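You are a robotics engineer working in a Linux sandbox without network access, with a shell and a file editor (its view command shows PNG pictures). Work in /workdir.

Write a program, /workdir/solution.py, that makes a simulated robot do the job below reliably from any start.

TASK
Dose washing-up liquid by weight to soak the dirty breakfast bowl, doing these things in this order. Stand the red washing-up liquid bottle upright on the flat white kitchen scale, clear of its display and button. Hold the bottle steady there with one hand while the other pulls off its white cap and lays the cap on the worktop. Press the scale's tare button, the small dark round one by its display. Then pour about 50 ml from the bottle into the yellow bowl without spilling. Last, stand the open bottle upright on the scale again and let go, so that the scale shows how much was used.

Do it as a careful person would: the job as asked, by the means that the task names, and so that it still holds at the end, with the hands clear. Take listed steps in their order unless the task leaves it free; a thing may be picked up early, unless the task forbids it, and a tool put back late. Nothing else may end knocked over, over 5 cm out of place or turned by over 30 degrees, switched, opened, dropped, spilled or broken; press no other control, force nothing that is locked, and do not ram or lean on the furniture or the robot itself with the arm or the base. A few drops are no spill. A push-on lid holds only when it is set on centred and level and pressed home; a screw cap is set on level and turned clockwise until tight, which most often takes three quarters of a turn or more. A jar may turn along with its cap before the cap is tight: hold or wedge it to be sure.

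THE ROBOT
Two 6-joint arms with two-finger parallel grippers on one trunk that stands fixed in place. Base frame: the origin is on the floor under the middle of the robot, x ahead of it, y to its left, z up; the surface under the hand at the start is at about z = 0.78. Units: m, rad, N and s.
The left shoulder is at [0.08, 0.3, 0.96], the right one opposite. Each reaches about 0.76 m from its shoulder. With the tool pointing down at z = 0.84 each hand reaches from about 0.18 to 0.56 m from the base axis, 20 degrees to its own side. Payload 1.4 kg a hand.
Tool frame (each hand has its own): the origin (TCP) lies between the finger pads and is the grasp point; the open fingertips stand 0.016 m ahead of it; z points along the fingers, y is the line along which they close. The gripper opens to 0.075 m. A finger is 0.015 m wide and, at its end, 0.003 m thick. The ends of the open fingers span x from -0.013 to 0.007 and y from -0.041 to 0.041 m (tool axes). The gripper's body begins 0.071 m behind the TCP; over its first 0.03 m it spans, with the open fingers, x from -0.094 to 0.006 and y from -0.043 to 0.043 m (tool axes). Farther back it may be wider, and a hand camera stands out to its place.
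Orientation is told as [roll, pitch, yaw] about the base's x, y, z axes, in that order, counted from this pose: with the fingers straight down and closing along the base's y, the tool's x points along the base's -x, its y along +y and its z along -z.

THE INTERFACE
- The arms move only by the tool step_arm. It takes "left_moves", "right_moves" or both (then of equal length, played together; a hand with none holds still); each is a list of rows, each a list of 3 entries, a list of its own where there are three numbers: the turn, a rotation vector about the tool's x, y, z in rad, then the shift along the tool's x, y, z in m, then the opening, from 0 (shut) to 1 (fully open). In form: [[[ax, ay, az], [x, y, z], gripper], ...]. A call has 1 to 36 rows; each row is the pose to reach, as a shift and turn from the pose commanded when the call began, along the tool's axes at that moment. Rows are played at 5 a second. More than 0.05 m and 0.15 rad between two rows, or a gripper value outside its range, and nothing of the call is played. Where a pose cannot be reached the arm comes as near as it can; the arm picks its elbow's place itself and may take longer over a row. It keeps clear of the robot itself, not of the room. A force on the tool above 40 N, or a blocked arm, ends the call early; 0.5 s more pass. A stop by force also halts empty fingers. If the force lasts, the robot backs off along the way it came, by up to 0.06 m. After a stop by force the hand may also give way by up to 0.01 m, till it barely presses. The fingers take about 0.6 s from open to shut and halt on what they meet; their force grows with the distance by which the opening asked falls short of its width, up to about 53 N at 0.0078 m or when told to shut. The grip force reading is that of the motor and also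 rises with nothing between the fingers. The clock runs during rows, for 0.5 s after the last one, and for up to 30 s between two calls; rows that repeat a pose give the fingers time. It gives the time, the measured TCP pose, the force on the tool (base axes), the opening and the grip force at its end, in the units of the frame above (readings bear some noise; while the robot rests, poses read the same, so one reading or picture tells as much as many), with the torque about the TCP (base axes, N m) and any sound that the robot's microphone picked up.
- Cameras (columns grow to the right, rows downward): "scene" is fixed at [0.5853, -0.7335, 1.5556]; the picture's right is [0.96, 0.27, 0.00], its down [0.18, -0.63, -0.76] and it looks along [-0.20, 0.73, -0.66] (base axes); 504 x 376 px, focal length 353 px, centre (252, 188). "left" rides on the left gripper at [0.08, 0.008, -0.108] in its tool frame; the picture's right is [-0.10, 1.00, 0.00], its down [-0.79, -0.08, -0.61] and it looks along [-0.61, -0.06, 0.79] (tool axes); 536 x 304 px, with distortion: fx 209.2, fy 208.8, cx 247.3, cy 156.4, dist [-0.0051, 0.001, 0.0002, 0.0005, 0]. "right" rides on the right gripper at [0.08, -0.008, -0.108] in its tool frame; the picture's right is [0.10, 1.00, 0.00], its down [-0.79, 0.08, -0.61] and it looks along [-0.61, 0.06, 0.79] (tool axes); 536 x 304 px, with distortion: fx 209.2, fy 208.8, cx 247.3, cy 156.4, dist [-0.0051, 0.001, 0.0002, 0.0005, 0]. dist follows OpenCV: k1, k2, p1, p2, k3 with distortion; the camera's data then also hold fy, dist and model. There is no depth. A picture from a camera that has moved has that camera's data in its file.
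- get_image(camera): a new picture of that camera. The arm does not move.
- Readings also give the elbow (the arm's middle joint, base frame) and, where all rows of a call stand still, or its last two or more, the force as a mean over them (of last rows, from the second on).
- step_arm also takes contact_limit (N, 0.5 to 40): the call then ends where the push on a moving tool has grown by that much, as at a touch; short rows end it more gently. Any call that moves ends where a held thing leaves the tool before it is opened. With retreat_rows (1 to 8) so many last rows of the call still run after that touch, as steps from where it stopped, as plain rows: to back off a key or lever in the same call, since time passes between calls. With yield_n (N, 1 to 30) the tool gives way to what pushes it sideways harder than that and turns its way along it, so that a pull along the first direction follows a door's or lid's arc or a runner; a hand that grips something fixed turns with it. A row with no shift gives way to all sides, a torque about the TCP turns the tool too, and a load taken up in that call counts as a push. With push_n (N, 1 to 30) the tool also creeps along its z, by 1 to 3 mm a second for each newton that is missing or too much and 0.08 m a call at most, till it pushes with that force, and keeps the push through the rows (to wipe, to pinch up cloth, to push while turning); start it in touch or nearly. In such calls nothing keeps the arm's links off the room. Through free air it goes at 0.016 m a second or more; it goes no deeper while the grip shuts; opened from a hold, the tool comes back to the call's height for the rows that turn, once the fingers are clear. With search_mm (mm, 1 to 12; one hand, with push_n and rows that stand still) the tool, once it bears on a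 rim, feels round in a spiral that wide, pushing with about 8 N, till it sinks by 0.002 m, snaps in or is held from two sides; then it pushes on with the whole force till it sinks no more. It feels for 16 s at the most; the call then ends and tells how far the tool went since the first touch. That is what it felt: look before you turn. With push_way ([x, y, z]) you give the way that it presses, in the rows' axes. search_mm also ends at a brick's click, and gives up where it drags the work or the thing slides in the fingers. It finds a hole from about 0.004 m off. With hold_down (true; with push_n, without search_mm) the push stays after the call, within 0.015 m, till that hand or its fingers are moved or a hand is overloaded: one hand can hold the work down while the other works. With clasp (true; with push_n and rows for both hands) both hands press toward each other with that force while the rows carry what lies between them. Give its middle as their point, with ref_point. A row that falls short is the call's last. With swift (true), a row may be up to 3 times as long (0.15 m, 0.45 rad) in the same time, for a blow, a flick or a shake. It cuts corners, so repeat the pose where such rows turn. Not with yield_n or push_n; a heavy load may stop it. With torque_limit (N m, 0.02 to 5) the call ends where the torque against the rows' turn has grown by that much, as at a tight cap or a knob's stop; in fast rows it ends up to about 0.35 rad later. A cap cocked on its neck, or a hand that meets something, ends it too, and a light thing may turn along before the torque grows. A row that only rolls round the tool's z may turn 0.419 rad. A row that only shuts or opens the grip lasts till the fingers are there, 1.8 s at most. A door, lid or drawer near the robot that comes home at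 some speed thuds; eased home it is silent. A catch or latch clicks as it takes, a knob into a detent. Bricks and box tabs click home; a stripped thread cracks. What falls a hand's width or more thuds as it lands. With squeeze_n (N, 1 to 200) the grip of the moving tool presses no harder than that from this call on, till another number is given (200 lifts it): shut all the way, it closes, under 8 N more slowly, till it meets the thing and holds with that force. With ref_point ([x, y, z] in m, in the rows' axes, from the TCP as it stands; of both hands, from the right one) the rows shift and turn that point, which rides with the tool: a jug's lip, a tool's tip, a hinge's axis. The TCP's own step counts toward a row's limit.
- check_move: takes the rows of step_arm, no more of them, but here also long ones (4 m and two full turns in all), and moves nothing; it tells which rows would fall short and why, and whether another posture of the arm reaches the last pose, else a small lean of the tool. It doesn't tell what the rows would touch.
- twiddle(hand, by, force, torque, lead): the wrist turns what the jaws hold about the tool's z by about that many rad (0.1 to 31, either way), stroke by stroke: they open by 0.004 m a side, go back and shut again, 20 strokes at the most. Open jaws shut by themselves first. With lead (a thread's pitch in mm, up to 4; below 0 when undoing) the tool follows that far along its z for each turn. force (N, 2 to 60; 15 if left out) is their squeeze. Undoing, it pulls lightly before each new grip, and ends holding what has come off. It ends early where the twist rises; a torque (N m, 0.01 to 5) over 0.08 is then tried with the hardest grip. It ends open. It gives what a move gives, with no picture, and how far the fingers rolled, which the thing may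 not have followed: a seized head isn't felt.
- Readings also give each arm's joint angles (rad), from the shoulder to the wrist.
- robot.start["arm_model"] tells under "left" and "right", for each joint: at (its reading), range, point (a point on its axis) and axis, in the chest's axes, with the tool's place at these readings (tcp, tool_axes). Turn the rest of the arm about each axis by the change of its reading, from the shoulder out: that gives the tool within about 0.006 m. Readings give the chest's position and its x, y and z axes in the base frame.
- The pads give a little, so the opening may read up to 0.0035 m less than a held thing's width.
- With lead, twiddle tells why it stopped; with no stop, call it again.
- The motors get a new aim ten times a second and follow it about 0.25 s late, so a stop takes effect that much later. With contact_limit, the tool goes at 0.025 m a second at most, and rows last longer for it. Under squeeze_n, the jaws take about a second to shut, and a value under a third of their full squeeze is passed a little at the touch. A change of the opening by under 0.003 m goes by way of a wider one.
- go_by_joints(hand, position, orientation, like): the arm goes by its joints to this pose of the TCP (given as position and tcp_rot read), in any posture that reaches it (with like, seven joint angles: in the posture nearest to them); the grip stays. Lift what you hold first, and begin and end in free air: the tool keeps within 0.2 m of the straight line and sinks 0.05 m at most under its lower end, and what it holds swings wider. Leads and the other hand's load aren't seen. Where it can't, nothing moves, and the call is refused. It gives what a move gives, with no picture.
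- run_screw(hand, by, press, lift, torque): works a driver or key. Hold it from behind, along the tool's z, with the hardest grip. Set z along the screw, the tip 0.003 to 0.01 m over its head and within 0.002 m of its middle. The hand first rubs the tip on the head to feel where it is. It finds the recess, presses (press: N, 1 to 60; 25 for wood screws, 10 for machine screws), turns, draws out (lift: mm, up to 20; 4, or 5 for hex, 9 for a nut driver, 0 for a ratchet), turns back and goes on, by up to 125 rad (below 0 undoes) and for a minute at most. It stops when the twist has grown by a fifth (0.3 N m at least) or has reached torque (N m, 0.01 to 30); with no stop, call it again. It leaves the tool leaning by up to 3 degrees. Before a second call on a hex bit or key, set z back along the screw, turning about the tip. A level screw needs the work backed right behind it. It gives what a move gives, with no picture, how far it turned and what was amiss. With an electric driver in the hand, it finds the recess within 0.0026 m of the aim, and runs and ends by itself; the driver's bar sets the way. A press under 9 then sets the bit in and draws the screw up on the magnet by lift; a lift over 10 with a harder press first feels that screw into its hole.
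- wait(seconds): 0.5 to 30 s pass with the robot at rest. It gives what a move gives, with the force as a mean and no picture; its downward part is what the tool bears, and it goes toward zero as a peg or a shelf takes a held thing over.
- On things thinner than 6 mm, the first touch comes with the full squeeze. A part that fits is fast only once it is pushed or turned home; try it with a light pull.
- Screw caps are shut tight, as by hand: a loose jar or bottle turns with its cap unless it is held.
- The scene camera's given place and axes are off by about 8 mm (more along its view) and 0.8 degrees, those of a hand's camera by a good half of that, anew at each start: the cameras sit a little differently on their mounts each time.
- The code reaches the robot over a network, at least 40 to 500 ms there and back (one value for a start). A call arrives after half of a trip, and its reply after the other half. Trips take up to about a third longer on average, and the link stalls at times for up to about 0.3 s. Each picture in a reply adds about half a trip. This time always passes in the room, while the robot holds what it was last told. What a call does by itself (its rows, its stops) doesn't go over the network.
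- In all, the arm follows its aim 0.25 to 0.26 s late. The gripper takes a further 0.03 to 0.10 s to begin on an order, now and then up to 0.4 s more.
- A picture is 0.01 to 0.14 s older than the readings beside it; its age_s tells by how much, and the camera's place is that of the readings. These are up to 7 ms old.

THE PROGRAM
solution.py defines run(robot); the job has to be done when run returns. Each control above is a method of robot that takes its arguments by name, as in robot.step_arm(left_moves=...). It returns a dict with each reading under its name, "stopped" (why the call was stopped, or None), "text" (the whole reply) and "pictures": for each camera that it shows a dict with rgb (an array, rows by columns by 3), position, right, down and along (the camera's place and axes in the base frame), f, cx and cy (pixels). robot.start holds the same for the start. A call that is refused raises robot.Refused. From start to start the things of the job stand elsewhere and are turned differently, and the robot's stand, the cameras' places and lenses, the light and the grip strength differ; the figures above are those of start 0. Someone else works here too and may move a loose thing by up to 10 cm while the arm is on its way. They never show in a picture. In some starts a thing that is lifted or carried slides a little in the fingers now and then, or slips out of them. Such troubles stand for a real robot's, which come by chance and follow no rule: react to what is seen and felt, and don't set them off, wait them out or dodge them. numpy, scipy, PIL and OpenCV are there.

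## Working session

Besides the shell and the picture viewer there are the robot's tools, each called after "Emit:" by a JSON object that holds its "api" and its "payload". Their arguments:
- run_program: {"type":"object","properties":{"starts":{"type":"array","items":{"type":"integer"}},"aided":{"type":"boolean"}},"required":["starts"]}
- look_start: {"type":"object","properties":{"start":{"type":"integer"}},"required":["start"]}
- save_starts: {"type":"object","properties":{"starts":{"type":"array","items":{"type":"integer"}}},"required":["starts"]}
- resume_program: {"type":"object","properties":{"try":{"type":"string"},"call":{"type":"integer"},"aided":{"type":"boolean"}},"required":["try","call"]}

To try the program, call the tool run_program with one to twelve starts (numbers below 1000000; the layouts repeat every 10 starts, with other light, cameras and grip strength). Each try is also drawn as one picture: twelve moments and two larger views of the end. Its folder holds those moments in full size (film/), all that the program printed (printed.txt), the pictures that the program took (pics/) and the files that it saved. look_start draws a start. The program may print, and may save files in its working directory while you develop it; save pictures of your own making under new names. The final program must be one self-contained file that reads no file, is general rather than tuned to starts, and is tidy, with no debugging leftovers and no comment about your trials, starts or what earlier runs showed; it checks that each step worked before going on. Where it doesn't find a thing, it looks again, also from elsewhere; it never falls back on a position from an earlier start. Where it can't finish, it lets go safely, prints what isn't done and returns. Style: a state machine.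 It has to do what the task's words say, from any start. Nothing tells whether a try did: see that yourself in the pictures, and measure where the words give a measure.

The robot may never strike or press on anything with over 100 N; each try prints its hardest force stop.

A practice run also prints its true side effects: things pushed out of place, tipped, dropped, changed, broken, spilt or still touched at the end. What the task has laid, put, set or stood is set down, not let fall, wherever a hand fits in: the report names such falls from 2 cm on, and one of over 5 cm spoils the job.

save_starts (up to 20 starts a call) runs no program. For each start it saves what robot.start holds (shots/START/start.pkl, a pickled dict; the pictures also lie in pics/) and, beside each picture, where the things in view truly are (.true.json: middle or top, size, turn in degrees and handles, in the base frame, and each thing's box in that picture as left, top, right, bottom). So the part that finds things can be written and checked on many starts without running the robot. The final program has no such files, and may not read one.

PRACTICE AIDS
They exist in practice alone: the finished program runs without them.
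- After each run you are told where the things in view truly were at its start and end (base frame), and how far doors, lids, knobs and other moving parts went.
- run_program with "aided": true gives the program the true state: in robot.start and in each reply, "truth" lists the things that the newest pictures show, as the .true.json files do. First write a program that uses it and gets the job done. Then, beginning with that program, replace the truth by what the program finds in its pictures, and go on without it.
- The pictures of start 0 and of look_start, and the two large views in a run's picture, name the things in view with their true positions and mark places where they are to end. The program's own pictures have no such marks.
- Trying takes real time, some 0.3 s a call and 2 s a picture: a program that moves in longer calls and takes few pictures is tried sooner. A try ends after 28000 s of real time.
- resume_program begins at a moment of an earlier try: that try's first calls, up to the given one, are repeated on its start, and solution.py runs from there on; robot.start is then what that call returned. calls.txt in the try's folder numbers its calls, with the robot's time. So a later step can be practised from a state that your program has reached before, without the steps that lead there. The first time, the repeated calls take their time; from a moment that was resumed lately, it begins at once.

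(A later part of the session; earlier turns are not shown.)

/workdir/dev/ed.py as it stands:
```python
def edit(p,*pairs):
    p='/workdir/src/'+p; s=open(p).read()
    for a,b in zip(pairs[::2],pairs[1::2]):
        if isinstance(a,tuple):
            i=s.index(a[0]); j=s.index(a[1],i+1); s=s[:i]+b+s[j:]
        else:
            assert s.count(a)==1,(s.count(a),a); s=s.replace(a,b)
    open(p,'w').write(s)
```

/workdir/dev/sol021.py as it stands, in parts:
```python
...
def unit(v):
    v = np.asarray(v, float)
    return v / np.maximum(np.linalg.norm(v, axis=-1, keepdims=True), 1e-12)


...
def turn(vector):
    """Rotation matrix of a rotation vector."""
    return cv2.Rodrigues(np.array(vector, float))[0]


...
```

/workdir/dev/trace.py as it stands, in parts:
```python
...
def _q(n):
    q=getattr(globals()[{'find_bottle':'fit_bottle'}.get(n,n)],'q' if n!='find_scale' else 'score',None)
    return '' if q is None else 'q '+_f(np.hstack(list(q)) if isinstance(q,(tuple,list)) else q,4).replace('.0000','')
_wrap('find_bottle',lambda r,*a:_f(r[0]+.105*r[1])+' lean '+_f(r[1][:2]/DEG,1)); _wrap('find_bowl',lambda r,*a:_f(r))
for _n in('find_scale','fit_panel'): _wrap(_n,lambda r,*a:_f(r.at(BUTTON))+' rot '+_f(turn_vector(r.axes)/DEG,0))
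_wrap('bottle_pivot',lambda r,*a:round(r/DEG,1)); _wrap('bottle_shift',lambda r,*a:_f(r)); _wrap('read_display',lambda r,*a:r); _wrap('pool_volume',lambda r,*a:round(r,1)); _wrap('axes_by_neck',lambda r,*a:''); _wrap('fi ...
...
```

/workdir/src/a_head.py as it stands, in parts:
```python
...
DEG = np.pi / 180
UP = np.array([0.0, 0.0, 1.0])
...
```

```bash
cd /workdir && sed -n 420,480p src/f_job.py && cat src/e_arm.py
```

```text
        if hold.height > CARRYING.height + leeway or hold.arm.gap < 0.02:
            raise Setback("the bottle has slid down in the fingers")
        view.hide_spheres(bottle_spheres(*hold.bottle()))
        return view

    def carry_over(self, foot):
        """Carry the bottle until it hangs above this place, as upright as the reach allows; return how it is turned."""
        hold, arm = self.hold, self.hold.arm
        obstacles = self.obstacles(arm, with_bottle=False)
        start, (position, axes) = hold.bottle()[0], arm.pose
        above = at_height(foot, max(SCALE_TOP + 0.04, start[2]))

        def option(offset, lean):
            yaw = arm.model.bearing(foot) + arm.inward * offset
            turned = turn([0, 0, yaw]) @ turn([0, -lean, 0])
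            poses = [hold.pose(place, turned) for place in (above + 0.01 * heading(yaw), foot, foot - 0.085 * heading(yaw))]
            return arm.strain(poses, FULL_GAP, obstacles, foot[2]) + abs(offset - 15 * DEG) + 10 * lean, turned

        turned = easiest([option(offset * DEG, lean * DEG) for offset in range(-60, 61, 5) for lean in (0, 3, 6, 9, 12)],
                         "set the bottle down")
        if above[2] > start[2] + 0.01:
            arm.slide((position + (above[2] - start[2]) * UP, axes))
        arm.slide(hold.pose(above, turned))
        return turned

    def set_down(self, foot):
        """Bring the bottle to a place, lower it until it stands, let go and draw back."""
        hold, arm = self.hold, self.hold.arm
        if np.linalg.norm(hold.bottle()[0] - foot) > 0.035:
            turned = self.carry_over(foot)
            self.view_hold(np.inf)
            arm.settle(hold.pose(foot + 0.025 * UP, turned), 0.004)
        arm.touch_down(at_height(arm.position, foot[2] + CARRYING.height - 0.03) + hold.excess)
        arm.let_go()
        self.hold = None
        self.bottle = at_height(arm.position, foot[2])
        arm.back_off()

    def dip(self):
        """Tip the bottle briskly about its lip to the present tilt, and back to where nothing flows."""
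        arm, resting = self.right, self.pour.pose(self.tilt - DIP[-1])
        if np.linalg.norm(arm.position - resting[0]) > 0.015:
            arm.go(resting)
        self.check_grip(arm)
        arm.go(*[self.pour.pose(self.tilt - short) for short in DIP])
        if self.pool > 25:
            self.wait(2)

    def stop_pouring(self):
        """Bring the bottle upright again.  While it was tipped, its heavy end may have turned it in the fingers."""
        if self.pour:
            self.right.go(self.pour.pose(75 * DEG), self.pour.pose(60 * DEG))
            self.park(self.left)
            self.right.go(*[self.pour.pose(tilt * DEG) for tilt in (45, 30, 15, 0)])
            pivoting = np.clip(self.hold.view_pivot(), 0, 20 * DEG)
            self.hold.allow_for(pivoting)
            self.pour, self.tilt = None, max(self.tilt - 4 * DEG - pivoting, FIRST_TILT)


def run(robot):
    Job(robot).run()
# ---------------------------------------------------------------- arms

class Setback(Exception):
    """A step did not go as planned."""


class Blocked(Setback):
    """An arm stayed too far behind its command."""


class Arm:
    """One arm: its readings, the pose last commanded, and its ways of moving."""

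    def __init__(self, robot, side, readings):
        self.robot, self.side, self.readings = robot, side, readings
        self.inward = -1 if side == "left" else 1
        self.model = Kinematics(robot.start["arm_model"][side], np.array(robot.start["chest position"]))
        self.camera = View(robot.start["pictures"][side]).seen_from(*self.pose)
        self.commanded = self.pose
        self.opening = 1.0
        self.load = 0.0
        self.mount = None
        self.other = None

    @property
    def position(self):
        return np.array(self.readings[self.side + "_position"])

    @property
    def pose(self):
        turned = Rotation.from_euler("xyz", self.readings[self.side + "_tcp_rot"]).as_matrix()
        return self.position, turned @ FINGERS_DOWN

    @property
    def gap(self):
        return self.readings[self.side + "_finger_gap"]

    @property
    def spheres(self):
        return self.model.spheres(self.angles(self.pose), self.gap)

    def holds(self, width):
        return self.opening == 0 and abs(self.gap - width) < 0.005

    def angles(self, pose):
        q = self.model.solve(*pose)
        if q is None:
            raise Setback(f"a pose is out of the {self.side} arm's reach")
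        return q

    def clearance(self, q, gap, obstacles, floor):
        spheres = self.model.spheres(q, gap)
        return min(gap_between(spheres, obstacles), (spheres[:, 2] - spheres[:, 3]).min() - floor)

    def strain(self, poses, gap, obstacles, floor, room=0.025):
        """Zero where all poses are easy, more near joint limits or obstacles, infinite where one cannot be taken."""
        angles = [self.model.solve(*pose) for pose in poses]
        margin = min(self.model.margin(q) for q in angles)
        clearance = min(self.clearance(q, gap, obstacles, floor) for q in angles) if margin > 0.04 else -1
        return np.inf if clearance < 0 else 6 * max(0, 0.22 - margin) + 100 * max(0, room - clearance)

    def look(self, subject=None):
        view = View(self.robot.get_image(camera=self.side)["pictures"][self.side])
        position, axes = self.pose
        if self.mount is None and self.opening == 1:
            self.mount = fit_mount(view.seen_from(position, axes))
        if self.mount is not None:
            view = view.moved(axes @ self.mount[:3], axes @ self.mount[3:])
        view.hide_own_hand(position, axes, self.gap)
        view.hide_spheres(self.other.spheres, subject)
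        return view

    def lookout(self, inward=50 * DEG, dip=70 * DEG):
        """A pose above everything on the worktop; the usual one tucks the arm out of the fixed camera's way."""
        yaw = self.inward * inward
        return at_height(self.model.root + 0.2 * heading(yaw), WORKTOP + 0.3), aim(yaw, dip)

    def joint_way(self, stations, stride=0.04, swing=0.13):
        """Poses along straight lines in joint space, from the commanded pose through these joint angles."""
        way = []
        for start, goal in zip([self.angles(self.commanded), *stations], stations):
            count, excess = 0, 2
            while excess > 1:
                count = int(count * excess) + 1
                leg = [self.model.pose(q) for q in np.linspace(start, goal, count + 1)]
                excess = max(max(np.linalg.norm(b[0] - a[0]) / stride, np.linalg.norm(turn_vector(a[1].T @ b[1])) / swing)
                             for a, b in zip(leg, leg[1:]))
            way += leg[1:]
        return way

    def way_through(self, poses, lift, stride=0.04):
        """The commands that take the soft arm through these poses while it lifts so many newtons."""
        return self.joint_way([self.model.preload(self.angles(pose), lift) for pose in poses], stride)

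    def follow(self, way):
        """Play a list of poses, and return what was heard meanwhile."""
        return " ".join(play({self: way[i:i + 36]}) for i in range(0, len(way), 36))

    def go(self, *poses, lift=0.0, stride=0.04):
        return self.follow(self.way_through(poses, self.load + lift, stride))

    def slide(self, pose, stride=0.02):
        """Go to a pose in a straight line, as far as that lies within reach."""
        *line, _ = between(self.pose, pose, stride, 0.08)
        return self.go(*[step for step in line if self.model.solve(*step) is not None], pose)

    def settle(self, pose, tolerance=0.002, stride=0.015):
        """Go straight to a nearby pose, correcting for sag and friction until the readings agree."""
        for _ in range(3):
            position, axes = self.pose
            goal = self.commanded[0] + pose[0] - position, self.commanded[1] @ axes.T @ pose[1]
            self.follow(self.way_through(between(self.commanded, goal, stride), 0))
            if np.linalg.norm(self.position - pose[0]) < tolerance:
                break

    def travel(self, pose, obstacles):
        """Go to a distant pose with an unloaded arm, over the obstacles where the direct way is not clear."""
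        start, goal = self.angles(self.pose), self.angles(pose)
        raised, high = np.array([0, -0.3, 0, 0, 0, 0]), self.angles(self.lookout())

        def clearance(q):
            return self.clearance(q, self.gap, obstacles, SCALE_TOP)

        routes = ([goal], [goal + raised / 2, goal], [start + raised, goal], [goal + raised, goal],
                  [start + raised, goal + raised, goal], [high, goal], [start + raised, high, goal + raised, goal])
        enough = min(0.05, clearance(start) - 0.005, clearance(goal) - 0.005)
        room = [min(enough, *(clearance(q) for leg in zip([start, *route], route) for q in np.linspace(*leg, 12)))
                for route in routes]
        if max(room) < min(enough, 0.01):
            raise Setback(f"the {self.side} arm finds no clear way")
        self.follow(self.joint_way([self.model.preload(q, 0) for q in routes[np.argmax(room)]]))

    def rise(self, height):
        """Go straight up, levelling the fingers only as far as the wrist demands."""
        position, axes = self.commanded
        across = heading(self.model.bearing(position) + np.pi / 2)
        way = []
        for z in np.arange(position[2] + 0.02, height + 0.02, 0.02):
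            for lean in (0, 0.03, 0.06, 0.09, 0.12):
                pose = at_height(position, z), turn(-lean * across) @ axes
                if self.model.margin(self.model.solve(*pose)) > 0.05:
                    way.append(pose)
                    axes = pose[1]
                    break
            else:
                break
        self.follow(way)

    def touch_down(self, lowest, step=0.007):
        """Sink in short steps towards a point until the hand stops following, and return what was heard.

        Friction swallows the first steps after a change of direction, so only a later halt counts.
        """
        heard, heights = "", [self.position[2]]
        while heights[-1] > lowest[2] and len(heights) < 16:
            position, axes = self.commanded
            shift = at_height(np.clip(0.6 * (lowest - self.position), -0.002, 0.002), -step)
            heard += self.follow(self.way_through([(position + shift, axes)], 0, 0.004))
            heights.append(self.position[2])
            under_way = heights[0] - heights[-1] > step or len(heights) > 5
            if under_way and len(heights) > 2 and heights[-3] - heights[-1] < 0.75 * step:
                return heard
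        raise Setback(f"the {self.side} hand felt nothing under it")

    def grip(self, opening):
        if opening != self.opening:
            self.opening = opening
            self.follow([self.commanded])

    def let_go(self, opening=1.0):
        """Take the tension out of the arm, so that it stays where it is, and open the fingers."""
        self.load = 0.0
        self.go(self.pose, stride=0.015)
        self.grip(opening)

    def back_off(self, distance=0.085):
        """Draw the hand back on the level, against the way that the fingers point."""
        position, axes = self.pose
        self.slide((position - distance * unit(at_height(axes[:, 2], 0)) + 0.015 * UP, axes), 0.012)


def play(ways):
    """Play a list of poses for each moving arm, and return what was heard."""
    moves, length = {}, max(map(len, ways.values()))
    for arm, way in ways.items():
        start, axes = arm.commanded
        moves[arm.side + "_moves"] = [[turn_vector(axes.T @ pose[1]).tolist(), (axes.T @ (pose[0] - start)).tolist(),
                                       arm.opening] for pose in way + way[-1:] * (length - len(way))]
    gaps, arm = {arm: arm.gap for arm in ways if arm.load}, next(iter(ways))
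    reply = arm.robot.step_arm(**moves)
    arm.readings.update(reply)
    trouble = reply["stopped"] or ("out of reach" in reply["text"] and "the arm fell short")
    for arm, way in ways.items():
        arm.commanded = arm.pose if trouble else way[-1]
    if trouble:
        raise (Blocked if "blocked" in trouble else Setback)(trouble)
    if any(arm.gap < gap - 0.004 for arm, gap in gaps.items()):
        raise Setback("the load has slid down in the fingers")
    return " ".join(line for line in reply["text"].splitlines() if line.startswith("heard"))


# ---------------------------------------------------------------- planning

def easiest(options, purpose):
    """The plan with the least cost among pairs of cost and plan."""
    cost, plan = min(options, key=lambda option: option[0])
    if cost == np.inf:
        raise Setback(f"no posture serves to {purpose}")
    return plan


# How high a hand takes the bottle, how wide that is there, the open fingers' gap, and their best turn inward and dip.
Style = namedtuple("Style", "height width gap slant dip")
CARRYING = Style(0.108, BOTTLE_WIDTH, FULL_GAP, 10 * DEG, 14 * DEG)
STEADYING = Style(0.088, BOTTLE_WIDTH, FULL_GAP, 45 * DEG, 14 * DEG)
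UNCAPPING = Style(0.207, CAP_WIDTH, 0.054, 35 * DEG, 22 * DEG)


class Grasp:
    """A way to take hold of the standing bottle from the side, so high above its foot."""

    def __init__(self, height, yaw, dip):
        self.height, self.yaw, self.dip = height, yaw, dip

    @classmethod
    def plan(cls, arm, foot, style, obstacles):
        """The grasp that comes nearest to a style without straining the arm."""
        def option(slant, dip):
            grasp = cls(style.height, arm.model.bearing(foot) + arm.inward * slant, dip)
            poses = [grasp.pose(foot, UP, back) for back in (0, 0.04, 0.085)] + [grasp.pose(foot + 0.07 * UP, UP)]
            strain = arm.strain(poses, style.gap, obstacles, foot[2] - 0.01)
            return strain + abs(slant - style.slant) + 3 * abs(dip - style.dip), grasp

        return easiest([option(slant * DEG, style.dip + extra * DEG)
                        for slant in range(-60, 61, 5) for extra in (-6, -3, 0, 3, 6)], "grasp the bottle")

    def pose(self, foot, axis, back=0.0):
        """The tool's pose this far short of the grasp, with the fingers alongside the bottle's axis."""
        ahead = heading(self.yaw)
        square = unit(axis - ahead * (axis @ ahead))
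        return foot + self.height * axis - back * ahead, turn_between(UP, square) @ aim(self.yaw, self.dip)

    def viewpoint(self, arm, foot, back, height, obstacles):
        """A pose behind and above the grasp, from which the camera takes in the bottle."""
        def option(swerve, extra):
            yaw, dip = self.yaw + swerve, self.dip + 2 * max(0, height - 0.13) + extra
            pose = foot + max(height, self.height) * UP - back * heading(yaw), aim(yaw, dip)
            return arm.strain([pose], FULL_GAP, obstacles, foot[2]) + 2 * abs(swerve) + 2 * abs(extra), pose

        return easiest([option(swerve * DEG, extra * DEG) for swerve in range(-30, 31, 5) for extra in range(-10, 31, 5)],
                       "look at the bottle")


class Hold:
    """How the bottle sits in a hand that has just closed on it, and how much too high that hand reads."""

    def __init__(self, arm, grasp, foot):
        self.arm, self.seen_height = arm, grasp.height
        self.axes = turn([0, 0, -grasp.yaw]) @ arm.pose[1]
        self.excess = (arm.position[2] - grasp.height - foot[2]) * UP
        self.sag = None  # how much lower the scene camera showed the bottle before it was lifted
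        self.pivot = grasp.dip  # the bottle's angle in the fingers, as the hand's camera last showed it

    @property
    def height(self):
        """How far above the bottle's foot the fingers are.  On its shoulder, their gap tells."""
        if self.arm.holds(BOTTLE_WIDTH):
            return self.seen_height
        return np.interp(-self.arm.gap / 2, -BOTTLE_PROFILE[1:4, 1], BOTTLE_PROFILE[1:4, 0])

    def view_pivot(self):
        """Look at the bottle with the hand's own camera, and return how far it has turned since the last look."""
        before = self.pivot
        self.pivot = bottle_pivot(self.arm.look().seen_from(*self.arm.pose)) or before
        return self.pivot - before

    def allow_for(self, pivoting):
        self.axes = self.axes @ turn([0, pivoting, 0])

    def pose(self, foot, turned):
        return foot + self.height * turned[:, 2] + self.excess, turned @ self.axes

    def bottle(self, pose=None):
        """The bottle's foot and axis with the tool at this pose, or where it is now."""
        position, axes = pose or self.arm.pose
        axis = axes @ self.axes.T @ UP
        return position - self.excess - self.height * axis, axis


class Pour:
    """A way to tip the held bottle over the bowl: towards this heading, with the hand raised round it by spin."""

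    LIP = np.array([0.012, 0.0, BOTTLE_HEIGHT])

    def __init__(self, hold, rim, towards, spin):
        self.hold, self.rim, self.towards, self.spin = hold, rim, towards, spin
        self.camera_axes = None  # those of the watching camera, as the bottle's neck last showed them

    @classmethod
    def plan(cls, hold, rim):
        def option(offset, spin):
            pour = cls(hold, rim, hold.arm.model.bearing(rim) + offset, spin)
            poses = [pour.pose(tilt * DEG) for tilt in (0, 30, 60, 85, 105)]
            strain = hold.arm.strain(poses, BOTTLE_WIDTH, bowl_spheres(rim), SCALE_TOP)
            return strain + abs(offset - 75 * DEG) + abs(spin - 35 * DEG), pour

        return easiest([option(offset * DEG, spin * DEG) for offset in range(30, 151, 15) for spin in (25, 35, 45, 55)],
                       "pour")

    def pose(self, tilt):
        """The tool's pose with the lip above the bowl's middle, as low as the bottle clears the rim."""
        leaning = turn([0, 0, self.towards]) @ turn([0, tilt, 0])
        lip = self.rim + UP * np.interp(tilt / DEG, [0, 30, 60, 80], [0.25, 0.235, 0.155, 0.07])
        return self.hold.pose(lip - leaning @ self.LIP, leaning @ turn([0, 0, self.spin - np.pi / 2]))

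    def watch_pose(self, arm):
        """A pose for the other hand from which its camera sees the bowl's floor and the bottle's neck."""
        poses = [self.pose(tilt * DEG) for tilt in (60, 80, 100)]
        obstacles = np.vstack([bottle_spheres(*self.hold.bottle(pose)) for pose in poses]
                              + [arm.other.model.spheres(arm.other.angles(pose), BOTTLE_WIDTH) for pose in poses])
        necks = [foot + 0.19 * axis for foot, axis in map(self.hold.bottle, poses)]
        sights = np.vstack([self.rim + BOWL_RADIUS * heading(np.arange(0, 360, 30) * DEG), necks])
        camera = arm.camera.moved(0)
        camera.hidden = np.pad(np.zeros_like(camera.hidden[2:, 2:]), 1, constant_values=1)
        camera.hide_own_hand(np.zeros(3), np.eye(3), 0)
        leeway = cv2.distanceTransform((camera.hidden == 0).astype(np.uint8), cv2.DIST_L2, 3)

        def option(around, elevation, distance, aside, roll):
            outward = np.cos(elevation) * heading(self.towards + around) + np.sin(elevation) * UP
            in_tool = camera.axes @ unit([aside, -0.2, 1])
            axes = turn(roll * outward) @ turn_between(in_tool, -outward)
            position = self.rim + distance * outward - axes @ camera.place
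            cost = arm.strain([(position, axes)], 0, obstacles, self.rim[2] + 0.02, 0.05)
            if cost < np.inf:
                cramped = max(0, 30 - sample(leeway, camera.project((sights - position) @ axes)).min())
                cost += 0.08 * cramped + 10 * distance - 4 * elevation + abs(around) ** 3
            return cost, (position, axes)

        choices = grid(np.arange(-60, 61, 20) * DEG, np.array([46, 52, 58]) * DEG, [0.22, 0.26, 0.3, 0.35],
                       [-0.6, -0.4, 0.4, 0.6], np.arange(0, 360, 20) * DEG)
        return easiest([option(*choice) for choice in choices.reshape(-1, 5)], "watch the bowl")

    def watch(self, arm):
        """A picture from the other hand, aligned on the bottle's neck; None until the neck has been seen."""
        view, first = arm.look(), self.camera_axes is None
        view.axes = view.axes if first else self.camera_axes
        axes = axes_by_neck(view, *self.hold.bottle(), 40 if first else 16)
        if axes is not None:
            view.axes = self.camera_axes = axes
        return None if self.camera_axes is None else view
```

```bash
cd /workdir && cat src/a_head.py && cat dev/fake.py && cat dev/wrap.py && grep -n "def axes_by_neck" -A45 src/d_find.py
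```

```text
"""Dose washing-up liquid into the breakfast bowl, by weight.

The job is a state machine (class Job).  The nearer hand stands the bottle on the scale, and the left one holds it
there.  The right hand pulls off the cap, tares the scale, pours while the left camera watches the bowl, puts the
bottle back and reads the display.  Things are found by fitting their known shapes to the pictures, and each is
looked at again just before it is touched.
"""
import copy
from collections import namedtuple
from contextlib import suppress

import cv2
import numpy as np
from PIL import Image, ImageDraw, ImageFont
from scipy.optimize import least_squares, minimize
from scipy.spatial.transform import Rotation

DEG = np.pi / 180
UP = np.array([0.0, 0.0, 1.0])

DOSE, DOSE_TOLERANCE = 50, 5
FIRST_TILT = 80 * DEG
DIP = np.array([4, 2, 0.7, 0, 4, 8, 8, 8]) * DEG  # how far each row of a dip stays short of its tilt
PATIENCE = 8

# Shapes of the things, in metres.
WORKTOP = 0.78
WORKSPACE, WORKSPACE_RADIUS = np.array([0.5, 0.0, WORKTOP]), 0.5
BOTTLE_PROFILE = np.array([(0.004, 0.0325), (0.149, 0.0325), (0.174, 0.0265), (0.192, 0.013), (0.21, 0.014)])
BOTTLE_WIDTH, BOTTLE_HEIGHT, BOTTLE_WEIGHT_N = 0.065, 0.21, 2.4
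LABEL_SPAN = (0.033, 0.138)
CAP_WIDTH, CAP_SPAN = 0.034, (0.196, 0.214)
BOWL_RADIUS, BOWL_HEIGHT = 0.075, 0.068
# Millilitres in the bowl, by the pool's radius and by its shade (green over blue), which deepens as it fills.
POOL_RADII = np.array([(0, 0), (0.018, 5), (0.034, 13), (0.041, 35), (0.0434, 43), (0.049, 66), (0.06, 140)])
POOL_SHADES = np.array([(0.28, 87), (0.33, 70), (0.385, 62), (0.44, 51), (0.517, 39), (0.585, 30), (0.7, 18), (0.85, 0)])
SCALE_TOP = WORKTOP + 0.018
# Parts of the scale, from the middle of its display; x runs along the lettering.
DISPLAY_HALF = np.array([0.0302, 0.012])
BUTTON, BUTTON_RADIUS = np.array([0.055, 0.0, 0.0023]), 0.009
PAN, PAN_HALF = np.array([0.0, 0.104, 0.0]), 0.07
SCALE_MIDDLE, SCALE_HALF = np.array([0.0, 0.086, 0.0]), np.array([0.085, 0.11])

exec(open('/workdir/dev/ld.py').read())
import io,contextlib,traceback
class Fake:
    class Refused(Exception): pass
    def __init__(s,k,rng,amp):
        s.start=pickle.load(open(f'/workdir/shots/{k}/start.pkl','rb')); T=truth(k); s.cmd={h:hpose(s.start,h) for h in KIN}; s.pose=dict(s.cmd); s.gap={h:.075 for h in KIN}
        s.scale=Scale(T['scale']+[0,-.086,.009],np.eye(3)); s.apple=T['scale']+[.04,-.28,.024]
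        def mv(p,r):
            while True:
                q=p+amp*heading(rng.uniform(0,7))
                if q[0]>T['scale'][0]-.27+r*.7 and np.linalg.norm(np.maximum(0,np.abs(q-T['scale'])[:2]-SCALE_HALF))>r and np.linalg.norm((q-s.apple)[:2])>r+.04 or not amp: return q
        s.foot=mv(at_height(T['bottle'],.78),.04); s.rim=mv(at_height(T['bowl'],.848),.075); s.held=None; s.cap=True; s.pool=0; s.t=0; s.calls=0; s.pics=0; s.room={}; s.pivots=[8*DEG]; s.slips=[.04] if len(sys.argv)>3 else []
    def note(s,k,v): s.room[k]=min(s.room.get(k,(9,)),(round(float(v),3),s.state()))
    def state(s): return [f.name for f in traceback.extract_stack() if 'f_job' in f.filename][1]
    def rep(s,text=''):
        d={'stopped':None,'text':text}
        for h in KIN: d[h+'_position']=s.pose[h][0]; d[h+'_tcp_rot']=Rotation.from_matrix(s.pose[h][1]@FINGERS_DOWN).as_euler('xyz'); d[h+'_finger_gap']=s.gap[h]
        return d
    def wait(s,seconds): s.t+=seconds; return s.rep()
    def get_image(s,camera): s.pics+=1; return {'pictures':s.start['pictures']}
    def step_arm(s,**kw):
        text=''; s.calls+=1; s.t+=.8+.2*len(next(iter(kw.values())))
        for h in KIN:
            rows=kw.get(h+'_moves'); K=KIN[h]
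            if not rows: continue
            assert len(rows)<=36; p0,R0=s.cmd[h]
            for a,d,g in rows:
                c=p0+R0@d,R0@turn(a); assert np.linalg.norm(c[0]-s.cmd[h][0])<.05 and np.linalg.norm(turn_vector(c[1].T@s.cmd[h][1]))<.15
                s.cmd[h]=c; q=K.solve(*c); s.note('margin',K.margin(q)); assert K.margin(q)>0
                p,R=c
                if g>0 and s.held and s.held[0]==h: s.note('lean',-np.arccos(min(1,(s.pose[h][1]@s.held[2])[2]))/DEG)
                if g>0: s.gap[h]=g*.075; s.held=None if s.held and s.held[0]==h else s.held
                elif s.gap[h] in(.075,) or abs(s.gap[h]-.054)<.002:
                    near=np.linalg.norm((p-s.foot)[:2])<.01; s.gap[h]=0 if not near else .033 if p[2]-s.foot[2]>.18 else .0646
                    if s.gap[h]==.0646: s.held=h,R.T@(s.foot-p),R.T@UP
                if s.held and s.held[0]==h and s.state() in('uncap','release','steady'): p,R=s.pose[h]
                elif s.held and s.held[0]==h:
                    p,R=K.pose(K.preload(q,-2.4)); f=p+R@s.held[1]; fl=.798 if (np.abs(s.scale.offset(f,SCALE_MIDDLE))<SCALE_HALF).all() else .78
                    if s.slips and f[2]>fl+.045 and s.state() in('fetch','lift'): d=s.slips.pop(); s.held=h,s.held[1]-d*s.held[2],s.held[2]; f=p+R@s.held[1]
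                    if s.pivots and s.pool>45: Q=turn([0,-s.pivots.pop(),0]); s.held=h,Q@s.held[1],Q@s.held[2]; f=p+R@s.held[1]
                    p=p+max(0,fl-f[2])*UP; s.foot=p+R@s.held[1]; ax=R@s.held[2]; s.pool+=max(0,np.arccos(min(1,ax[2]))/DEG-90-s.pool/21)
                    s.note('bottle-bowl',gap_between(bottle_spheres(s.foot,ax),bowl_spheres(s.rim)))
                elif s.gap[h]==.033 and s.cap:
                    if p[2]-s.foot[2]>.27: s.cap=False; text='heard: pop'
                    else: p,R=s.pose[h]
                elif s.gap[h]==.033: p=at_height(p,max(p[2],.8))
                elif s.gap[h]==0 and (p+R@FINGERTIP)[2]<.8: p=at_height(p,.8-(R@FINGERTIP)[2]); text='heard: click'
                s.pose[h]=p,R; S={k:KIN[k].spheres(KIN[k].solve(*s.pose[k]),s.gap[k]) for k in KIN}
                s.note('arms',gap_between(S['left'],S['right'])); s.note('bowl',gap_between(S[h],bowl_spheres(s.rim))); s.note('apple',gap_between(S[h],np.r_[s.apple,.04][None]))
                if not s.held and np.linalg.norm((p-s.foot)[:2])>.07: s.note('bottle',gap_between(S[h],bottle_spheres(s.foot)))
        return s.rep(text)
find_bottle=lambda *a,**k:(F.foot.copy(),UP); find_bowl=lambda *a,**k:F.rim.copy(); find_scale=fit_panel=lambda *a,**k:F.scale
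bottle_pivot=lambda v:np.arctan2(-F.held[2][2],-F.held[2][0])
bottle_shift=lambda v,f,a,capped:np.array([(f-F.foot)@a,0])
read_display=lambda *a:-round(F.pool); axes_by_neck=lambda v,*a:v.axes; pool_volume=lambda *a:F.pool; fit_mount=lambda v:np.zeros(6)
_gp=Grasp.plan.__func__
def gp(c,arm,foot,st,o):
    g=_gp(c,arm,foot,st,o); print(f'{arm.side[0]}{g.yaw/DEG:.0f}/{g.dip/DEG:.0f}',end=' '); return g
Grasp.plan=classmethod(gp)
amp=float(sys.argv[1]); rng=np.random.default_rng(int(sys.argv[2]))
for k in range(10):
    F=Fake(k,rng,amp); t=time.time(); print('--',k,F.foot[:2],F.rim[:2]); o=io.StringIO()
    with contextlib.redirect_stdout(o): Job(F).run()
    L=o.getvalue().splitlines(); print('  ',' | '.join(list(dict.fromkeys(L))[:4])[:260]); print('  ',round(F.t),F.calls,F.pics,round(time.time()-t),' '.join(f'{k}={v[0]}@{v[1]}' for k,v in F.room.items()))

# ---- dev wrapper
import pickle, time
np.set_printoptions(precision=4,suppress=True,linewidth=200)
class Proxy:
    def __init__(s,r):
        s.r=r; s.start=r.start; s.Refused=r.Refused; s.log=[]; s.state={}; s.truth={}; s.n=0; s.note('start',{},r.start)
    def note(s,name,kw,rep):
        s.n+=1; s.state.update({k:v for k,v in rep.items() if k.startswith(('left_','right_','time_s'))}); tr=rep.get('truth')
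        for o in ((tr['things'] if isinstance(tr,dict) else tr) if tr else []): s.truth[o['name']]=o
        d=dict(rep); d.update(n=s.n,call=name,kw=kw,state=dict(s.state),known=dict(s.truth)); s.log.append(d); return rep
    def __getattr__(s,name): return lambda **kw: s.note(name,kw,getattr(s.r,name)(**kw))
    def T(s,name,key='centre'): return np.array(s.truth[name][key])
_run=globals().get('main') or run
def run(robot):
    global P
    P=Proxy(robot)
    try: _run(P)
    finally: pickle.dump(P.log,open('log.pkl','wb'))
192:def axes_by_neck(view, foot, axis, reach):
193-    """The camera's axes that put the neck of a bottle at a known place where the picture shows it, or None."""
194-    neck = silhouette(view, foot, axis, BOTTLE_PROFILE[2:])
195-    around = cv2.dilate(neck, np.ones((11, 11))) * (1 - silhouette(view, foot, axis, BOTTLE_PROFILE))
196-    if not around.any():
197-        return None
198-    red = np.pad(np.clip(redness(view) / 0.4, 0, 1) ** 2, reach)
199-    scores = cv2.matchTemplate(red, neck / neck.sum() - around / around.sum(), cv2.TM_CCORR)
200-    _, score, _, shift = cv2.minMaxLoc(scores)
201-    middle = foot + 0.19 * axis
202-    shown = np.r_[(view.project(middle) + shift - reach - view.centre) / view.focal, 1]
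203-    axes_by_neck.q = score, np.array(shift) - reach
204-    return turn_between(unit(view.axes @ shown), unit(middle - view.place)) @ view.axes if score > 0.35 else None
205-
206-
207-def find_bowl(view, near, radius):
208-    """Middle of the rim of the bowl standing within this radius of a place, or None."""
209-    rims = places_near(view, at_height(near, WORKTOP + BOWL_HEIGHT), radius)
210-    ring = heading(np.arange(0, 360, 18) * DEG)
211-    soft = cv2.blur(np.clip(np.maximum(yellowness(view), blueness(view) - 0.08), -0.03, 0.25), (3, 3))
212-    inner, beside, below = (view.project(rims[:, None] + BOWL_RADIUS * scale * ring - drop * UP)
213-                            for scale, drop in ((0.88, 0), (1.15, 0), (1.15, 0.6 * BOWL_HEIGHT)))
214-    step = sample(soft, inner) - np.minimum(sample(soft, beside), sample(soft, below))
215-    scores, share = seen_mean(view, np.clip(step / 0.05, -0.3, 1) + step, inner)
216-    scores *= np.interp(share, [0.25, 0.5, 1], [0, 0.85, 1])
217-    fits = [fit_bowl(view, rim) for rim in best_places(rims, scores, 0.55)]
218-    return max([(0, None), *fits], key=lambda fit: fit[0])[1]
219-
220-
221-def fit_bowl(view, rim):
222-    """How many edges the rim meets, and its middle.  The lining meets the yellow wall near by, the worktop beyond."""
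223-    ring = heading(np.arange(0, 360, 5) * DEG)
224-    sight = unit(view.place - rim - BOWL_RADIUS * ring)
225-    near_side = (sight * ring).sum(1) > 0.15 * sight[:, 2]
226-    radii = np.where(near_side, BOWL_RADIUS - 0.004, BOWL_RADIUS)[:, None]
227-    yellow = np.clip(yellowness(view), -0.02, 0.5)
228-    reach = max(4, round(0.016 * view.focal[0] / np.linalg.norm(rim - view.place)))
229-    passes = [split_search(near_side, edge_search(np.maximum(yellow, 0.14), r, 1, 0.025), edge_search(yellow, r, -1, 0.025))
230-              for r in (round(1.6 * reach), reach, 4, 3, 2)]
231-    x, matched, in_sight = fit_outline(
232-        view, lambda x: (rim + x[:3] + radii * ring @ turn([x[3], x[4], 0]).T, ring),
233-        np.array([0.02, 0.02, 0.02, 0.03, 0.03]), passes)
234-    return (matched.sum(), rim + x[:3]) if matched.sum() >= max(26, 0.6 * in_sight.sum()) else (0, None)
235-
236-
237-class Scale:
```

```bash
cd /workdir && ls -t dev/*.py | head -5 && cat dev/t70.py && cat dev/t69.py && cat dev/ld.py && grep -n "def find_panel" -A60 src/d_find.py
```

```text
dev/t70.py
dev/t69.py
dev/t68.py
dev/sol021.py
dev/t67.py
exec(open('/workdir/dev/ld.py').read())
import re,collections
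from multiprocessing import Pool
cv2.setNumThreads(1)
A=[(r,i,vd,e,res) for r,i,s,vd,e,res,tb in pickle.load(open('/tmp/panel.pkl','rb'))]; prev=None
for r,i,s,vd,rough,res in pickle.load(open('/tmp/panel21.pkl','rb')):
    far=np.linalg.norm((vd['tool'][0]-res[0])[:2])>.115
    A.append((r,i,vd,(at_height(res[0],.8)+[.008,-.006,0],np.zeros(3)) if far else prev,res)); prev=res
def f(j):
    run,i,vd,exp,res=A[j]
    v=View.__new__(View); v.__dict__=vd; b,r=exp; R=turn(r*DEG); e=Scale(b-R@BUTTON,R); t=time.time()
    p=find_panel(v,e,.07); t=time.time()-t
    if p is None: return run,i,None
    fit_panel(v,p); old=[l.split()[3] for l in v.notes if 'read_display' in l]; new=None
    if old and (j%2 or run[:3]=='021'): new=read_display(v,p); new=(old[0],new,round(read_display.q[2][0],2),round(read_display.q[2][0]-read_display.q[1][0],3))
    return run,i,tuple(map(int,fit_panel.q)),None if res is None else round(np.linalg.norm(p.at(BUTTON)-res[0])*1e3,1),new,t
with Pool(2) as P: O=P.map(f,range(len(A)))
print(collections.Counter(o[2] and o[2][1] for o in O).most_common(),np.mean([o[-1] for o in O]))
for o in O:
    if o[2] is None or o[2][1]<30 or (o[3] or 0)>2.5 or (o[4] and (o[4][0]!=str(o[4][1]) or o[4][2]<.76)): print(*o[:-1])
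exec(open('/workdir/dev/ld.py').read())
tiles=[]
for run,i,state,vd,rough,res in pickle.load(open('/tmp/panel21.pkl','rb')):
    v=View.__new__(View); v.__dict__=vd; b,r=rough; A=turn(r*DEG); m=Scale(b-A@BUTTON,A)
    p=fit_panel(v,m)
    if fit_panel.q[1]<int(sys.argv[1]):
        print(run,i,fit_panel.q)
        k=5; im=np.ascontiguousarray(cv2.resize(v.rgb,None,fx=k,fy=k).astype(np.uint8)); P,E,w,x=fit_outline.dbg
        draw(im,v,m.at(np.array([[1,1,0],[1,-1,0],[-1,-1,0],[-1,1,0]])*[*DISPLAY_HALF,0]),(0,0,255),k=k)
        for p,e_,ww in zip(P,E,w): cv2.circle(im,tuple((p*k+2).astype(int).tolist()),3,(0,200,0),-1); ww and cv2.circle(im,tuple((e_*k+2).astype(int).tolist()),2,(255,0,255),-1)
        c=np.maximum((P[:36].mean(0)*k).astype(int)-[220,200],0); tiles.append(label(im[c[1]:c[1]+420,c[0]:c[0]+520],f'{run} {i}'))
if tiles: sheet(tiles[:6],3)
import glob,pickle,sys,time,json,os
for f in sorted(glob.glob('/workdir/src/*.py')): exec(compile(open(f).read(),f,'exec'))
np.set_printoptions(precision=4,suppress=True,linewidth=200)
def truth(k):
    T={}
    for kk in (k%10,k%10+10):
      for f in glob.glob(f'/workdir/shots/{kk}/pics/*.true.json'):
        d=json.load(open(f)); d=d['things'] if isinstance(d,dict) else d
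        for o in d: T[o['name']]=o
    return {n:np.array(T[m]['centre']) for n,m in (('bottle','washing-up liquid bottle'),('bowl','breakfast bowl'),('scale','kitchen scale'))}
def hpose(st,h): return np.array(st[h+'_position']),Rotation.from_euler('xyz',st[h+'_tcp_rot']).as_matrix()@FINGERS_DOWN
_d=pickle.load(open('/workdir/shots/0/start.pkl','rb')); KIN={h:Kinematics(_d['arm_model'][h],np.array([0,0,.96])) for h in('left','right')}
def views(run):
    L=pickle.load(open(f'/workdir/runs/{run}/log.pkl','rb')); mount={}; out=[]; states={}; notes={}
    if os.path.exists(f'/workdir/runs/{run}/trace.txt'):
        for l in open(f'/workdir/runs/{run}/trace.txt'):
            if '==' in l: cur=l.split()[3]
            else: states.setdefault(int(l.split()[0][1:]),cur); notes.setdefault(int(l.split()[0][1:]),[]).append(l.strip())
    for i,d in enumerate(L):
        if i==0 or not d.get('pictures'): continue
        for c,pic in d['pictures'].items():
            v=View(pic,c=='scene'); st=d['state']
            if c!='scene':
                p,R=hpose(st,c)
                if 'mount' in d and d['mount'][c].any(): mount[c]=d['mount'][c]
                if mount.get(c) is None and st[c+'_finger_gap']>0.074: mount[c]=fit_mount(v.seen_from(p,R))
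                if mount.get(c) is not None: v=v.moved(R@mount[c][:3],R@mount[c][3:])
                v.hide_own_hand(p,R,st[c+'_finger_gap']); v.tool=(p,R)
            for h in KIN:
                if h!=c: v.hide_spheres(KIN[h].spheres(KIN[h].solve(*hpose(st,h)),st[h+'_finger_gap']),np.array(d['known']['washing-up liquid bottle']['centre'])+.065*UP if c!='scene' and d.get('known') and states.get(i)!='DOSE' else None)
            v.cam=c; v.i=i; v.state=states.get(i); v.notes=notes.get(i,[]); v.n=d.get('n',i+1); v.d=d; v.run=run; v.start=int(run.split('start')[1]); out.append(v)
    return out
def draw(img,v,P,col=(0,255,255),closed=True,k=1):
    cv2.polylines(img,[((v.project(P)*k+(k-1)/2)*16).round().astype(np.int32)],closed,col,1,cv2.LINE_AA,4)
def sheet(tiles,cols,f='/workdir/dev/a.png',scale=1):
    H=max(t.shape[0] for t in tiles); W=max(t.shape[1] for t in tiles); S=np.zeros((H*-(-len(tiles)//cols),W*cols,3),np.uint8)
    for i,t in enumerate(tiles):
        t=np.clip(t,0,255).astype(np.uint8); t=t if t.ndim==3 else t[...,None]
        S[i//cols*H:i//cols*H+t.shape[0],i%cols*W:i%cols*W+t.shape[1]]=t
    cv2.imwrite(f,cv2.resize(S,None,fx=scale,fy=scale,interpolation=cv2.INTER_AREA)[...,::-1])
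def label(t,s):
    t=np.ascontiguousarray(np.clip(t,0,255).astype(np.uint8)); cv2.putText(t,s,(2,11),0,0.4,(0,0,255),1); return t
G1=[f'010_start{s}' for s in (0,1,2,3,5,6,7,8,9,11)]
294:def find_panel(view, expected, radius):
295-    """The scale as a close picture shows it, with its display within this radius of where it is expected, or None."""
296-    rough = [find_scale(view, expected.display, radius, expected.yaws(10), [level], least=0.4)
297-             for level in np.arange(-0.04, 0.041, 0.008)]
298-    return max([fit_panel(view, scale) for scale in (expected, *rough) if scale], key=lambda fit: fit[0])[1]
299-
300-
301-def fit_panel(view, scale):
302-    """How many edges the outlines of the display and the button meet, and the scale's place."""
303-    shares = np.linspace(-0.85, 0.85, 9)
304-    sides = np.array([(1, 0), (-1, 0), (0, 1), (0, -1)])
305-    border = np.array([[*(side + share * side[::-1]) * DISPLAY_HALF, 0] for side in sides for share in shares])
306-    ring = heading(np.arange(0, 360, 15) * DEG)
307-    facing = ring @ scale.axes.T @ (view.place - scale.at(BUTTON)) > 0
308-    points = np.vstack([border, BUTTON + BUTTON_RADIUS * ring - facing[:, None] * BUTTON[2] * UP])
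309-    outward = np.vstack([np.c_[np.repeat(sides, len(shares), axis=0), np.zeros(len(border))], ring])
310-    on_button = np.arange(len(points)) >= len(border)
311-
312-    def placed(x):
313-        return Scale(scale.display + x[:3], turn(x[3:]) @ scale.axes)
314-
315-    wide = max(6, round(0.005 * view.focal[0] / np.linalg.norm(scale.display - view.place)))
316-    grey = view.rgb[..., ::2].mean(2)
317-    backdrop = np.percentile(sample(grey, view.project(scale.at(0.8 * border))), 60)
318-    shaded = cv2.morphologyEx(grey, cv2.MORPH_CLOSE, np.ones((wide | 1, wide | 1)))
319-    unlettered = np.maximum(grey, np.minimum(shaded, backdrop))
320-    passes = [split_search(on_button, edge_search(grey, reach, 1, 25), edge_search(unlettered, reach, 1, 5))
321-              for reach in (wide, wide, 6, 4, 3, 2)]
322-    x, matched, in_sight = fit_outline(view, lambda x: (placed(x).at(points), outward @ placed(x).axes.T),
323-                                       np.array([0.01, 0.01, 0.01, 0.05, 0.05, 0.1]), passes)
324-    fit_panel.q = matched[on_button].sum(), matched[~on_button].sum()
325-    framed = matched[~on_button].sum() >= max(14, 0.6 * in_sight[~on_button].sum())
326-    return (matched.sum(), placed(x)) if framed and matched[on_button].sum() >= 9 else (0, None)
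327-
328-
329-def read_display(view, scale):
330-    """The grams on the display, or None where it cannot be read."""
331-    places = 0.00025 * grid(np.arange(-120, 120), -np.arange(-48, 48), [0])[:, :, 0].swapaxes(0, 1)
332-    ink = -sample(view.rgb.mean(2), view.project(scale.at(places)))
333-    ink = np.maximum(ink, np.percentile(ink, 40))
334-    font = ImageFont.load_default(80)
335-
336-    def likeness(grams):
337-        text, sheet = f"{grams} g", Image.new("L", (216, 82))
338-        widths = np.array([{"-": 28, " ": 23, "g": 51}.get(letter, 47) for letter in text])
339-        for letter, middle in zip(text, np.cumsum(widths) - (widths + widths.sum() - sheet.width) / 2):
340-            ImageDraw.Draw(sheet).text((middle, 59), letter, 255, font, anchor="ms", stroke_width=2)
341-        pattern = cv2.GaussianBlur(np.asarray(sheet, np.float32), (0, 0), 3)
342-        return cv2.matchTemplate(ink, pattern, cv2.TM_CCOEFF_NORMED).max()
343-
344-    score, grams = max((likeness(grams), grams) for grams in range(-150, 400))
345-    read_display.q = sorted((round(float(likeness(g)), 3), g) for g in range(grams - 40, grams + 40))[-3:]
346-    return grams if score > 0.7 else None
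347-
348-
349-def pool_volume(view, rim):
350-    """Millilitres in the bowl, from the size and shade of the blue pool; None where the pool cannot be made out."""
351-    def seen_over_rim(points):
352-        crossing = points + (view.place - points) * (rim[2] - points[..., 2:]) / (view.place[2] - points[..., 2:])
353-        return np.linalg.norm(crossing - rim, axis=-1) < BOWL_RADIUS - 0.007
354-
```

```bash
cd /workdir && python3 - <<'E'
exec(open('/workdir/dev/ed.py').read())
edit('e_arm.py',
'''        view.axes = view.axes if first else self.camera_axes
''','''        drooping = turn(HAND_DROOP * unit(np.cross(UP, self.rim - view.place)))
        view.axes = drooping @ view.axes if first else self.camera_axes
''')
edit('a_head.py','PATIENCE = 8\n','HAND_DROOP = 3 * DEG  # how much lower than its reading a hand on the soft wrist tends to point\nPATIENCE = 8\n')
s=open('dev/trace.py').read()
s=s.replace("for _n in('find_scale','fit_panel')","for _n in('find_panel',)").replace("{'find_bottle':'fit_bottle'}","{'find_bottle':'fit_bottle','find_panel':'fit_panel'}")
open('dev/trace.py','w').write(s)
s=open('dev/fake.py').read().replace("find_scale=fit_panel=","find_scale=find_panel=")
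open('dev/fake.py','w').write(s)
E
grep -n "axes_by_neck" runs/021_start10[0-3]/trace.txt | head -20; (python3 dev/fake.py 0 1 > /tmp/f1.txt 2>&1 & python3 dev/fake.py 0.08 2 slip > /tmp/f2.txt 2>&1; wait); cat /tmp/f1.txt /tmp/f2.txt | cut -c1-260
```

```text
runs/021_start100/trace.txt:150:#121 t=153   axes_by_neck  q 0.7703 -21 -8 (0.0s)
runs/021_start100/trace.txt:156:#124 t=156   axes_by_neck  q 0.6778 3 2 (0.0s)
runs/021_start100/trace.txt:161:#126 t=159   axes_by_neck  q 0.6721 -1 0 (0.0s)
runs/021_start100/trace.txt:166:#128 t=161   axes_by_neck  q 0.6577 0 0 (0.0s)
runs/021_start100/trace.txt:171:#130 t=164   axes_by_neck  q 0.6296 0 0 (0.0s)
runs/021_start100/trace.txt:176:#132 t=166   axes_by_neck  q 0.6142 -1 1 (0.0s)
runs/021_start100/trace.txt:181:#134 t=168   axes_by_neck  q 0.5874 1 0 (0.0s)
runs/021_start100/trace.txt:186:#136 t=171   axes_by_neck  q 0.5737 -1 -1 (0.0s)
runs/021_start100/trace.txt:191:#138 t=173   axes_by_neck  q 0.5476 1 0 (0.0s)
runs/021_start100/trace.txt:196:#140 t=176   axes_by_neck  q 0.5476 0 0 (0.0s)
runs/021_start100/trace.txt:201:#142 t=178   axes_by_neck  q 0.5400 0 -1 (0.0s)
runs/021_start100/trace.txt:206:#144 t=181   axes_by_neck  q 0.5372 0 0 (0.0s)
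runs/021_start100/trace.txt:211:#146 t=183   axes_by_neck  q 0.5386 0 0 (0.0s)
runs/021_start100/trace.txt:216:#148 t=186   axes_by_neck  q 0.5292 1 1 (0.0s)
runs/021_start100/trace.txt:221:#151 t=190   axes_by_neck  q 0.5328 0 0 (0.0s)
runs/021_start100/trace.txt:226:#154 t=195   axes_by_neck  q 0.5337 0 0 (0.0s)
runs/021_start100/trace.txt:231:#157 t=200   axes_by_neck  q 0.5444 0 0 (0.0s)
runs/021_start100/trace.txt:236:#160 t=206   axes_by_neck  q 0.5277 0 -1 (0.0s)
runs/021_start100/trace.txt:241:#163 t=210   axes_by_neck  q 0.5349 0 0 (0.0s)
runs/021_start100/trace.txt:246:#166 t=216   axes_by_neck  q 0.5313 0 0 (0.0s)
-- 0 [0.498 0.271] [ 0.514 -0.326]
   l-24/14 l-74/14 r62/22 r37/14 Done: the scale shows that 49 g were used.
   261 126 62 4 margin=0.052@carry_to_bowl arms=0.015@uncap bowl=0.035@dose apple=0.067@tare bottle=0.027@place bottle-bowl=0.029@dose lean=-9.115@place
-- 1 [0.398 0.266] [ 0.335 -0.252]
   l-41/14 l-79/14 r72/22 r32/14 Done: the scale shows that 51 g were used.
   269 130 63 4 margin=0.052@prepare arms=0.022@uncap bowl=0.033@prepare apple=0.066@tare bottle=0.015@prepare bottle-bowl=0.027@dose lean=-8.851@place
-- 2 [0.436 0.319] [ 0.487 -0.276]
   l-32/14 l-73/14 r73/22 r43/14 Done: the scale shows that 49 g were used.
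   263 127 62 4 margin=0.052@prepare arms=0.019@uncap bowl=0.035@dose apple=0.063@tare bottle=0.03@place bottle-bowl=0.028@dose lean=-9.016@place
-- 3 [0.45  0.284] [ 0.424 -0.259]
   l-32/14 l-75/14 r76/22 r46/14 Done: the scale shows that 49 g were used.
   260 128 62 4 margin=0.054@prepare arms=0.022@uncap bowl=0.035@dose apple=0.061@tare bottle=0.028@place bottle-bowl=0.028@dose lean=-8.807@place
-- 4 [0.476 0.284] [ 0.436 -0.183]
   l-27/14 l-70/14 r66/16 r26/14 Done: the scale shows that 50 g were used.
   262 125 62 4 margin=0.051@prepare arms=0.016@uncap bowl=0.027@lay_cap apple=0.064@tare bottle=0.023@place bottle-bowl=0.027@dose lean=-9.386@place
-- 5 [0.485 0.211] [ 0.54  -0.287]
   l-32/14 l-74/14 r62/22 r37/14 Done: the scale shows that 49 g were used.
   260 126 62 4 margin=0.063@prepare arms=0.015@uncap bowl=0.036@dose apple=0.067@tare bottle=0.027@place bottle-bowl=0.028@dose lean=-9.115@place
-- 6 [0.471 0.287] [ 0.448 -0.214]
   l-27/14 l-75/14 r77/22 r47/14 Done: the scale shows that 49 g were used.
   260 128 62 4 margin=0.06@prepare arms=0.022@uncap bowl=0.025@tare apple=0.061@tare bottle=0.031@place bottle-bowl=0.027@dose lean=-8.881@place
-- 7 [0.403 0.222] [ 0.482 -0.293]
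   l-48/14 l-73/14 r73/22 r43/14 Done: the scale shows that 49 g were used.
   262 127 62 4 margin=0.051@prepare arms=0.019@uncap bowl=0.036@dose apple=0.063@tare bottle=0.03@place bottle-bowl=0.028@dose lean=-9.016@place
-- 8 [0.444 0.301] [ 0.436 -0.174]
   l-30/14 l-68/14 r72/19 r37/14 Done: the scale shows that 48 g were used.
   260 126 62 4 margin=0.055@prepare arms=0.017@uncap bowl=0.035@dose apple=0.059@tare bottle=0.03@place bottle-bowl=0.027@dose lean=-9.316@place
-- 9 [0.558 0.229] [ 0.488 -0.33 ]
   l-18/14 l-74/14 r63/22 r38/14 Done: the scale shows that 49 g were used.
   261 126 62 4 margin=0.051@prepare arms=0.015@uncap bowl=0.035@dose apple=0.067@tare bottle=0.025@place bottle-bowl=0.028@dose lean=-9.117@place
-- 0 [0.4774 0.3483] [ 0.4743 -0.2565]
   l-18/14 Setback in place: the bottle has slid down in the fingers | l-24/14 l-74/14 r62/22 r32/14 Done: the scale shows that 51 g were used.
   291 142 69 4 margin=0.055@prepare arms=0.015@uncap bowl=0.035@dose apple=0.067@tare bottle=0.026@place bottle-bowl=0.027@dose lean=-9.222@place
-- 1 [0.4648 0.2219] [ 0.399 -0.204]
   l-36/14 Setback in place: the bottle has slid down in the fingers | l-47/14 l-79/14 r72/22 r22/14 Done: the scale shows that 50 g were used.
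   289 145 69 4 margin=0.052@prepare arms=0.022@uncap bowl=0.018@tare apple=0.066@tare bottle=0.01@prepare bottle-bowl=0.026@dose lean=-8.775@place
-- 2 [0.3968 0.2492] [ 0.5172 -0.3501]
   l-44/14 Setback in place: the bottle has slid down in the fingers | l-50/14 l-73/14 r73/22 r43/14 Done: the scale shows that 49 g were used.
   293 143 69 4 margin=0.052@prepare arms=0.019@uncap bowl=0.035@dose apple=0.063@tare bottle=0.026@recover bottle-bowl=0.028@dose lean=-9.018@place
-- 3 [0.4702 0.3614] [ 0.3963 -0.184 ]
   l-16/14 Setback in place: the bottle has slid down in the fingers | l-27/14 l-75/14 r76/22 r31/14 Done: the scale shows that 49 g were used.
   287 144 69 4 margin=0.054@prepare arms=0.022@uncap bowl=0.031@lift apple=0.061@tare bottle=0.034@fetch bottle-bowl=0.027@dose lean=-8.973@place
-- 4 [0.4672 0.2045] [ 0.4758 -0.1136]
   l-38/14 Setback in place: the bottle has slid down in the fingers | l-44/14 l-71/14 r66/16 r6/14 Done: the scale shows that 50 g were used.
   282 140 68 4 margin=0.051@prepare arms=0.01@lay_cap bowl=0.002@tare apple=0.064@tare bottle=0.024@place bottle-bowl=0.026@dose lean=-8.832@place
-- 5 [0.4055 0.22  ] [ 0.5378 -0.367 ]
   l-48/14 Setback in place: the bottle has slid down in the fingers | l-54/14 l-74/14 r62/22 r37/14 Done: the scale shows that 49 g were used.
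   289 142 69 4 margin=0.063@prepare arms=0.015@uncap bowl=0.035@dose apple=0.067@tare bottle=0.003@prepare bottle-bowl=0.028@dose lean=-9.116@place
-- 6 [0.3923 0.3015] [ 0.4259 -0.2909]
   l-40/14 Setback in place: the bottle has slid down in the fingers | l-41/14 l-75/14 r76/22 r46/14 Done: the scale shows that 49 g were used.
   291 144 69 4 margin=0.06@prepare arms=0.022@uncap bowl=0.034@prepare apple=0.061@tare bottle=-0.027@prepare bottle-bowl=0.028@dose lean=-8.809@place
-- 7 [0.4736 0.2596] [ 0.4875 -0.3728]
   l-31/14 Setback in place: the bottle has slid down in the fingers | l-41/14 l-73/14 r74/22 r44/14 Done: the scale shows that 49 g were used.
   291 143 69 4 margin=0.051@prepare arms=0.019@uncap bowl=0.035@dose apple=0.063@tare bottle=0.03@place bottle-bowl=0.028@dose lean=-9.016@place
-- 8 [0.3703 0.3322] [ 0.3758 -0.1213]
   l-34/14 Setback in place: the bottle has slid down in the fingers | l-35/17 l-68/14 r72/19 r22/14 Done: the scale shows that 49 g were used.
   289 141 68 4 margin=0.055@prepare arms=0.014@lay_cap bowl=0.02@lay_cap apple=0.059@tare bottle=0.029@recover bottle-bowl=0.027@dose lean=-8.229@place
-- 9 [0.4855 0.1952] [ 0.5405 -0.3903]
   l-34/14 Setback in place: the bottle has slid down in the fingers | l-45/14 l-74/14 r62/22 r37/14 Done: the scale shows that 49 g were used.
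   288 142 69 4 margin=0.051@prepare arms=0.015@uncap bowl=0.035@dose apple=0.067@tare bottle=0.023@prepare bottle-bowl=0.028@dose lean=-9.114@place
```

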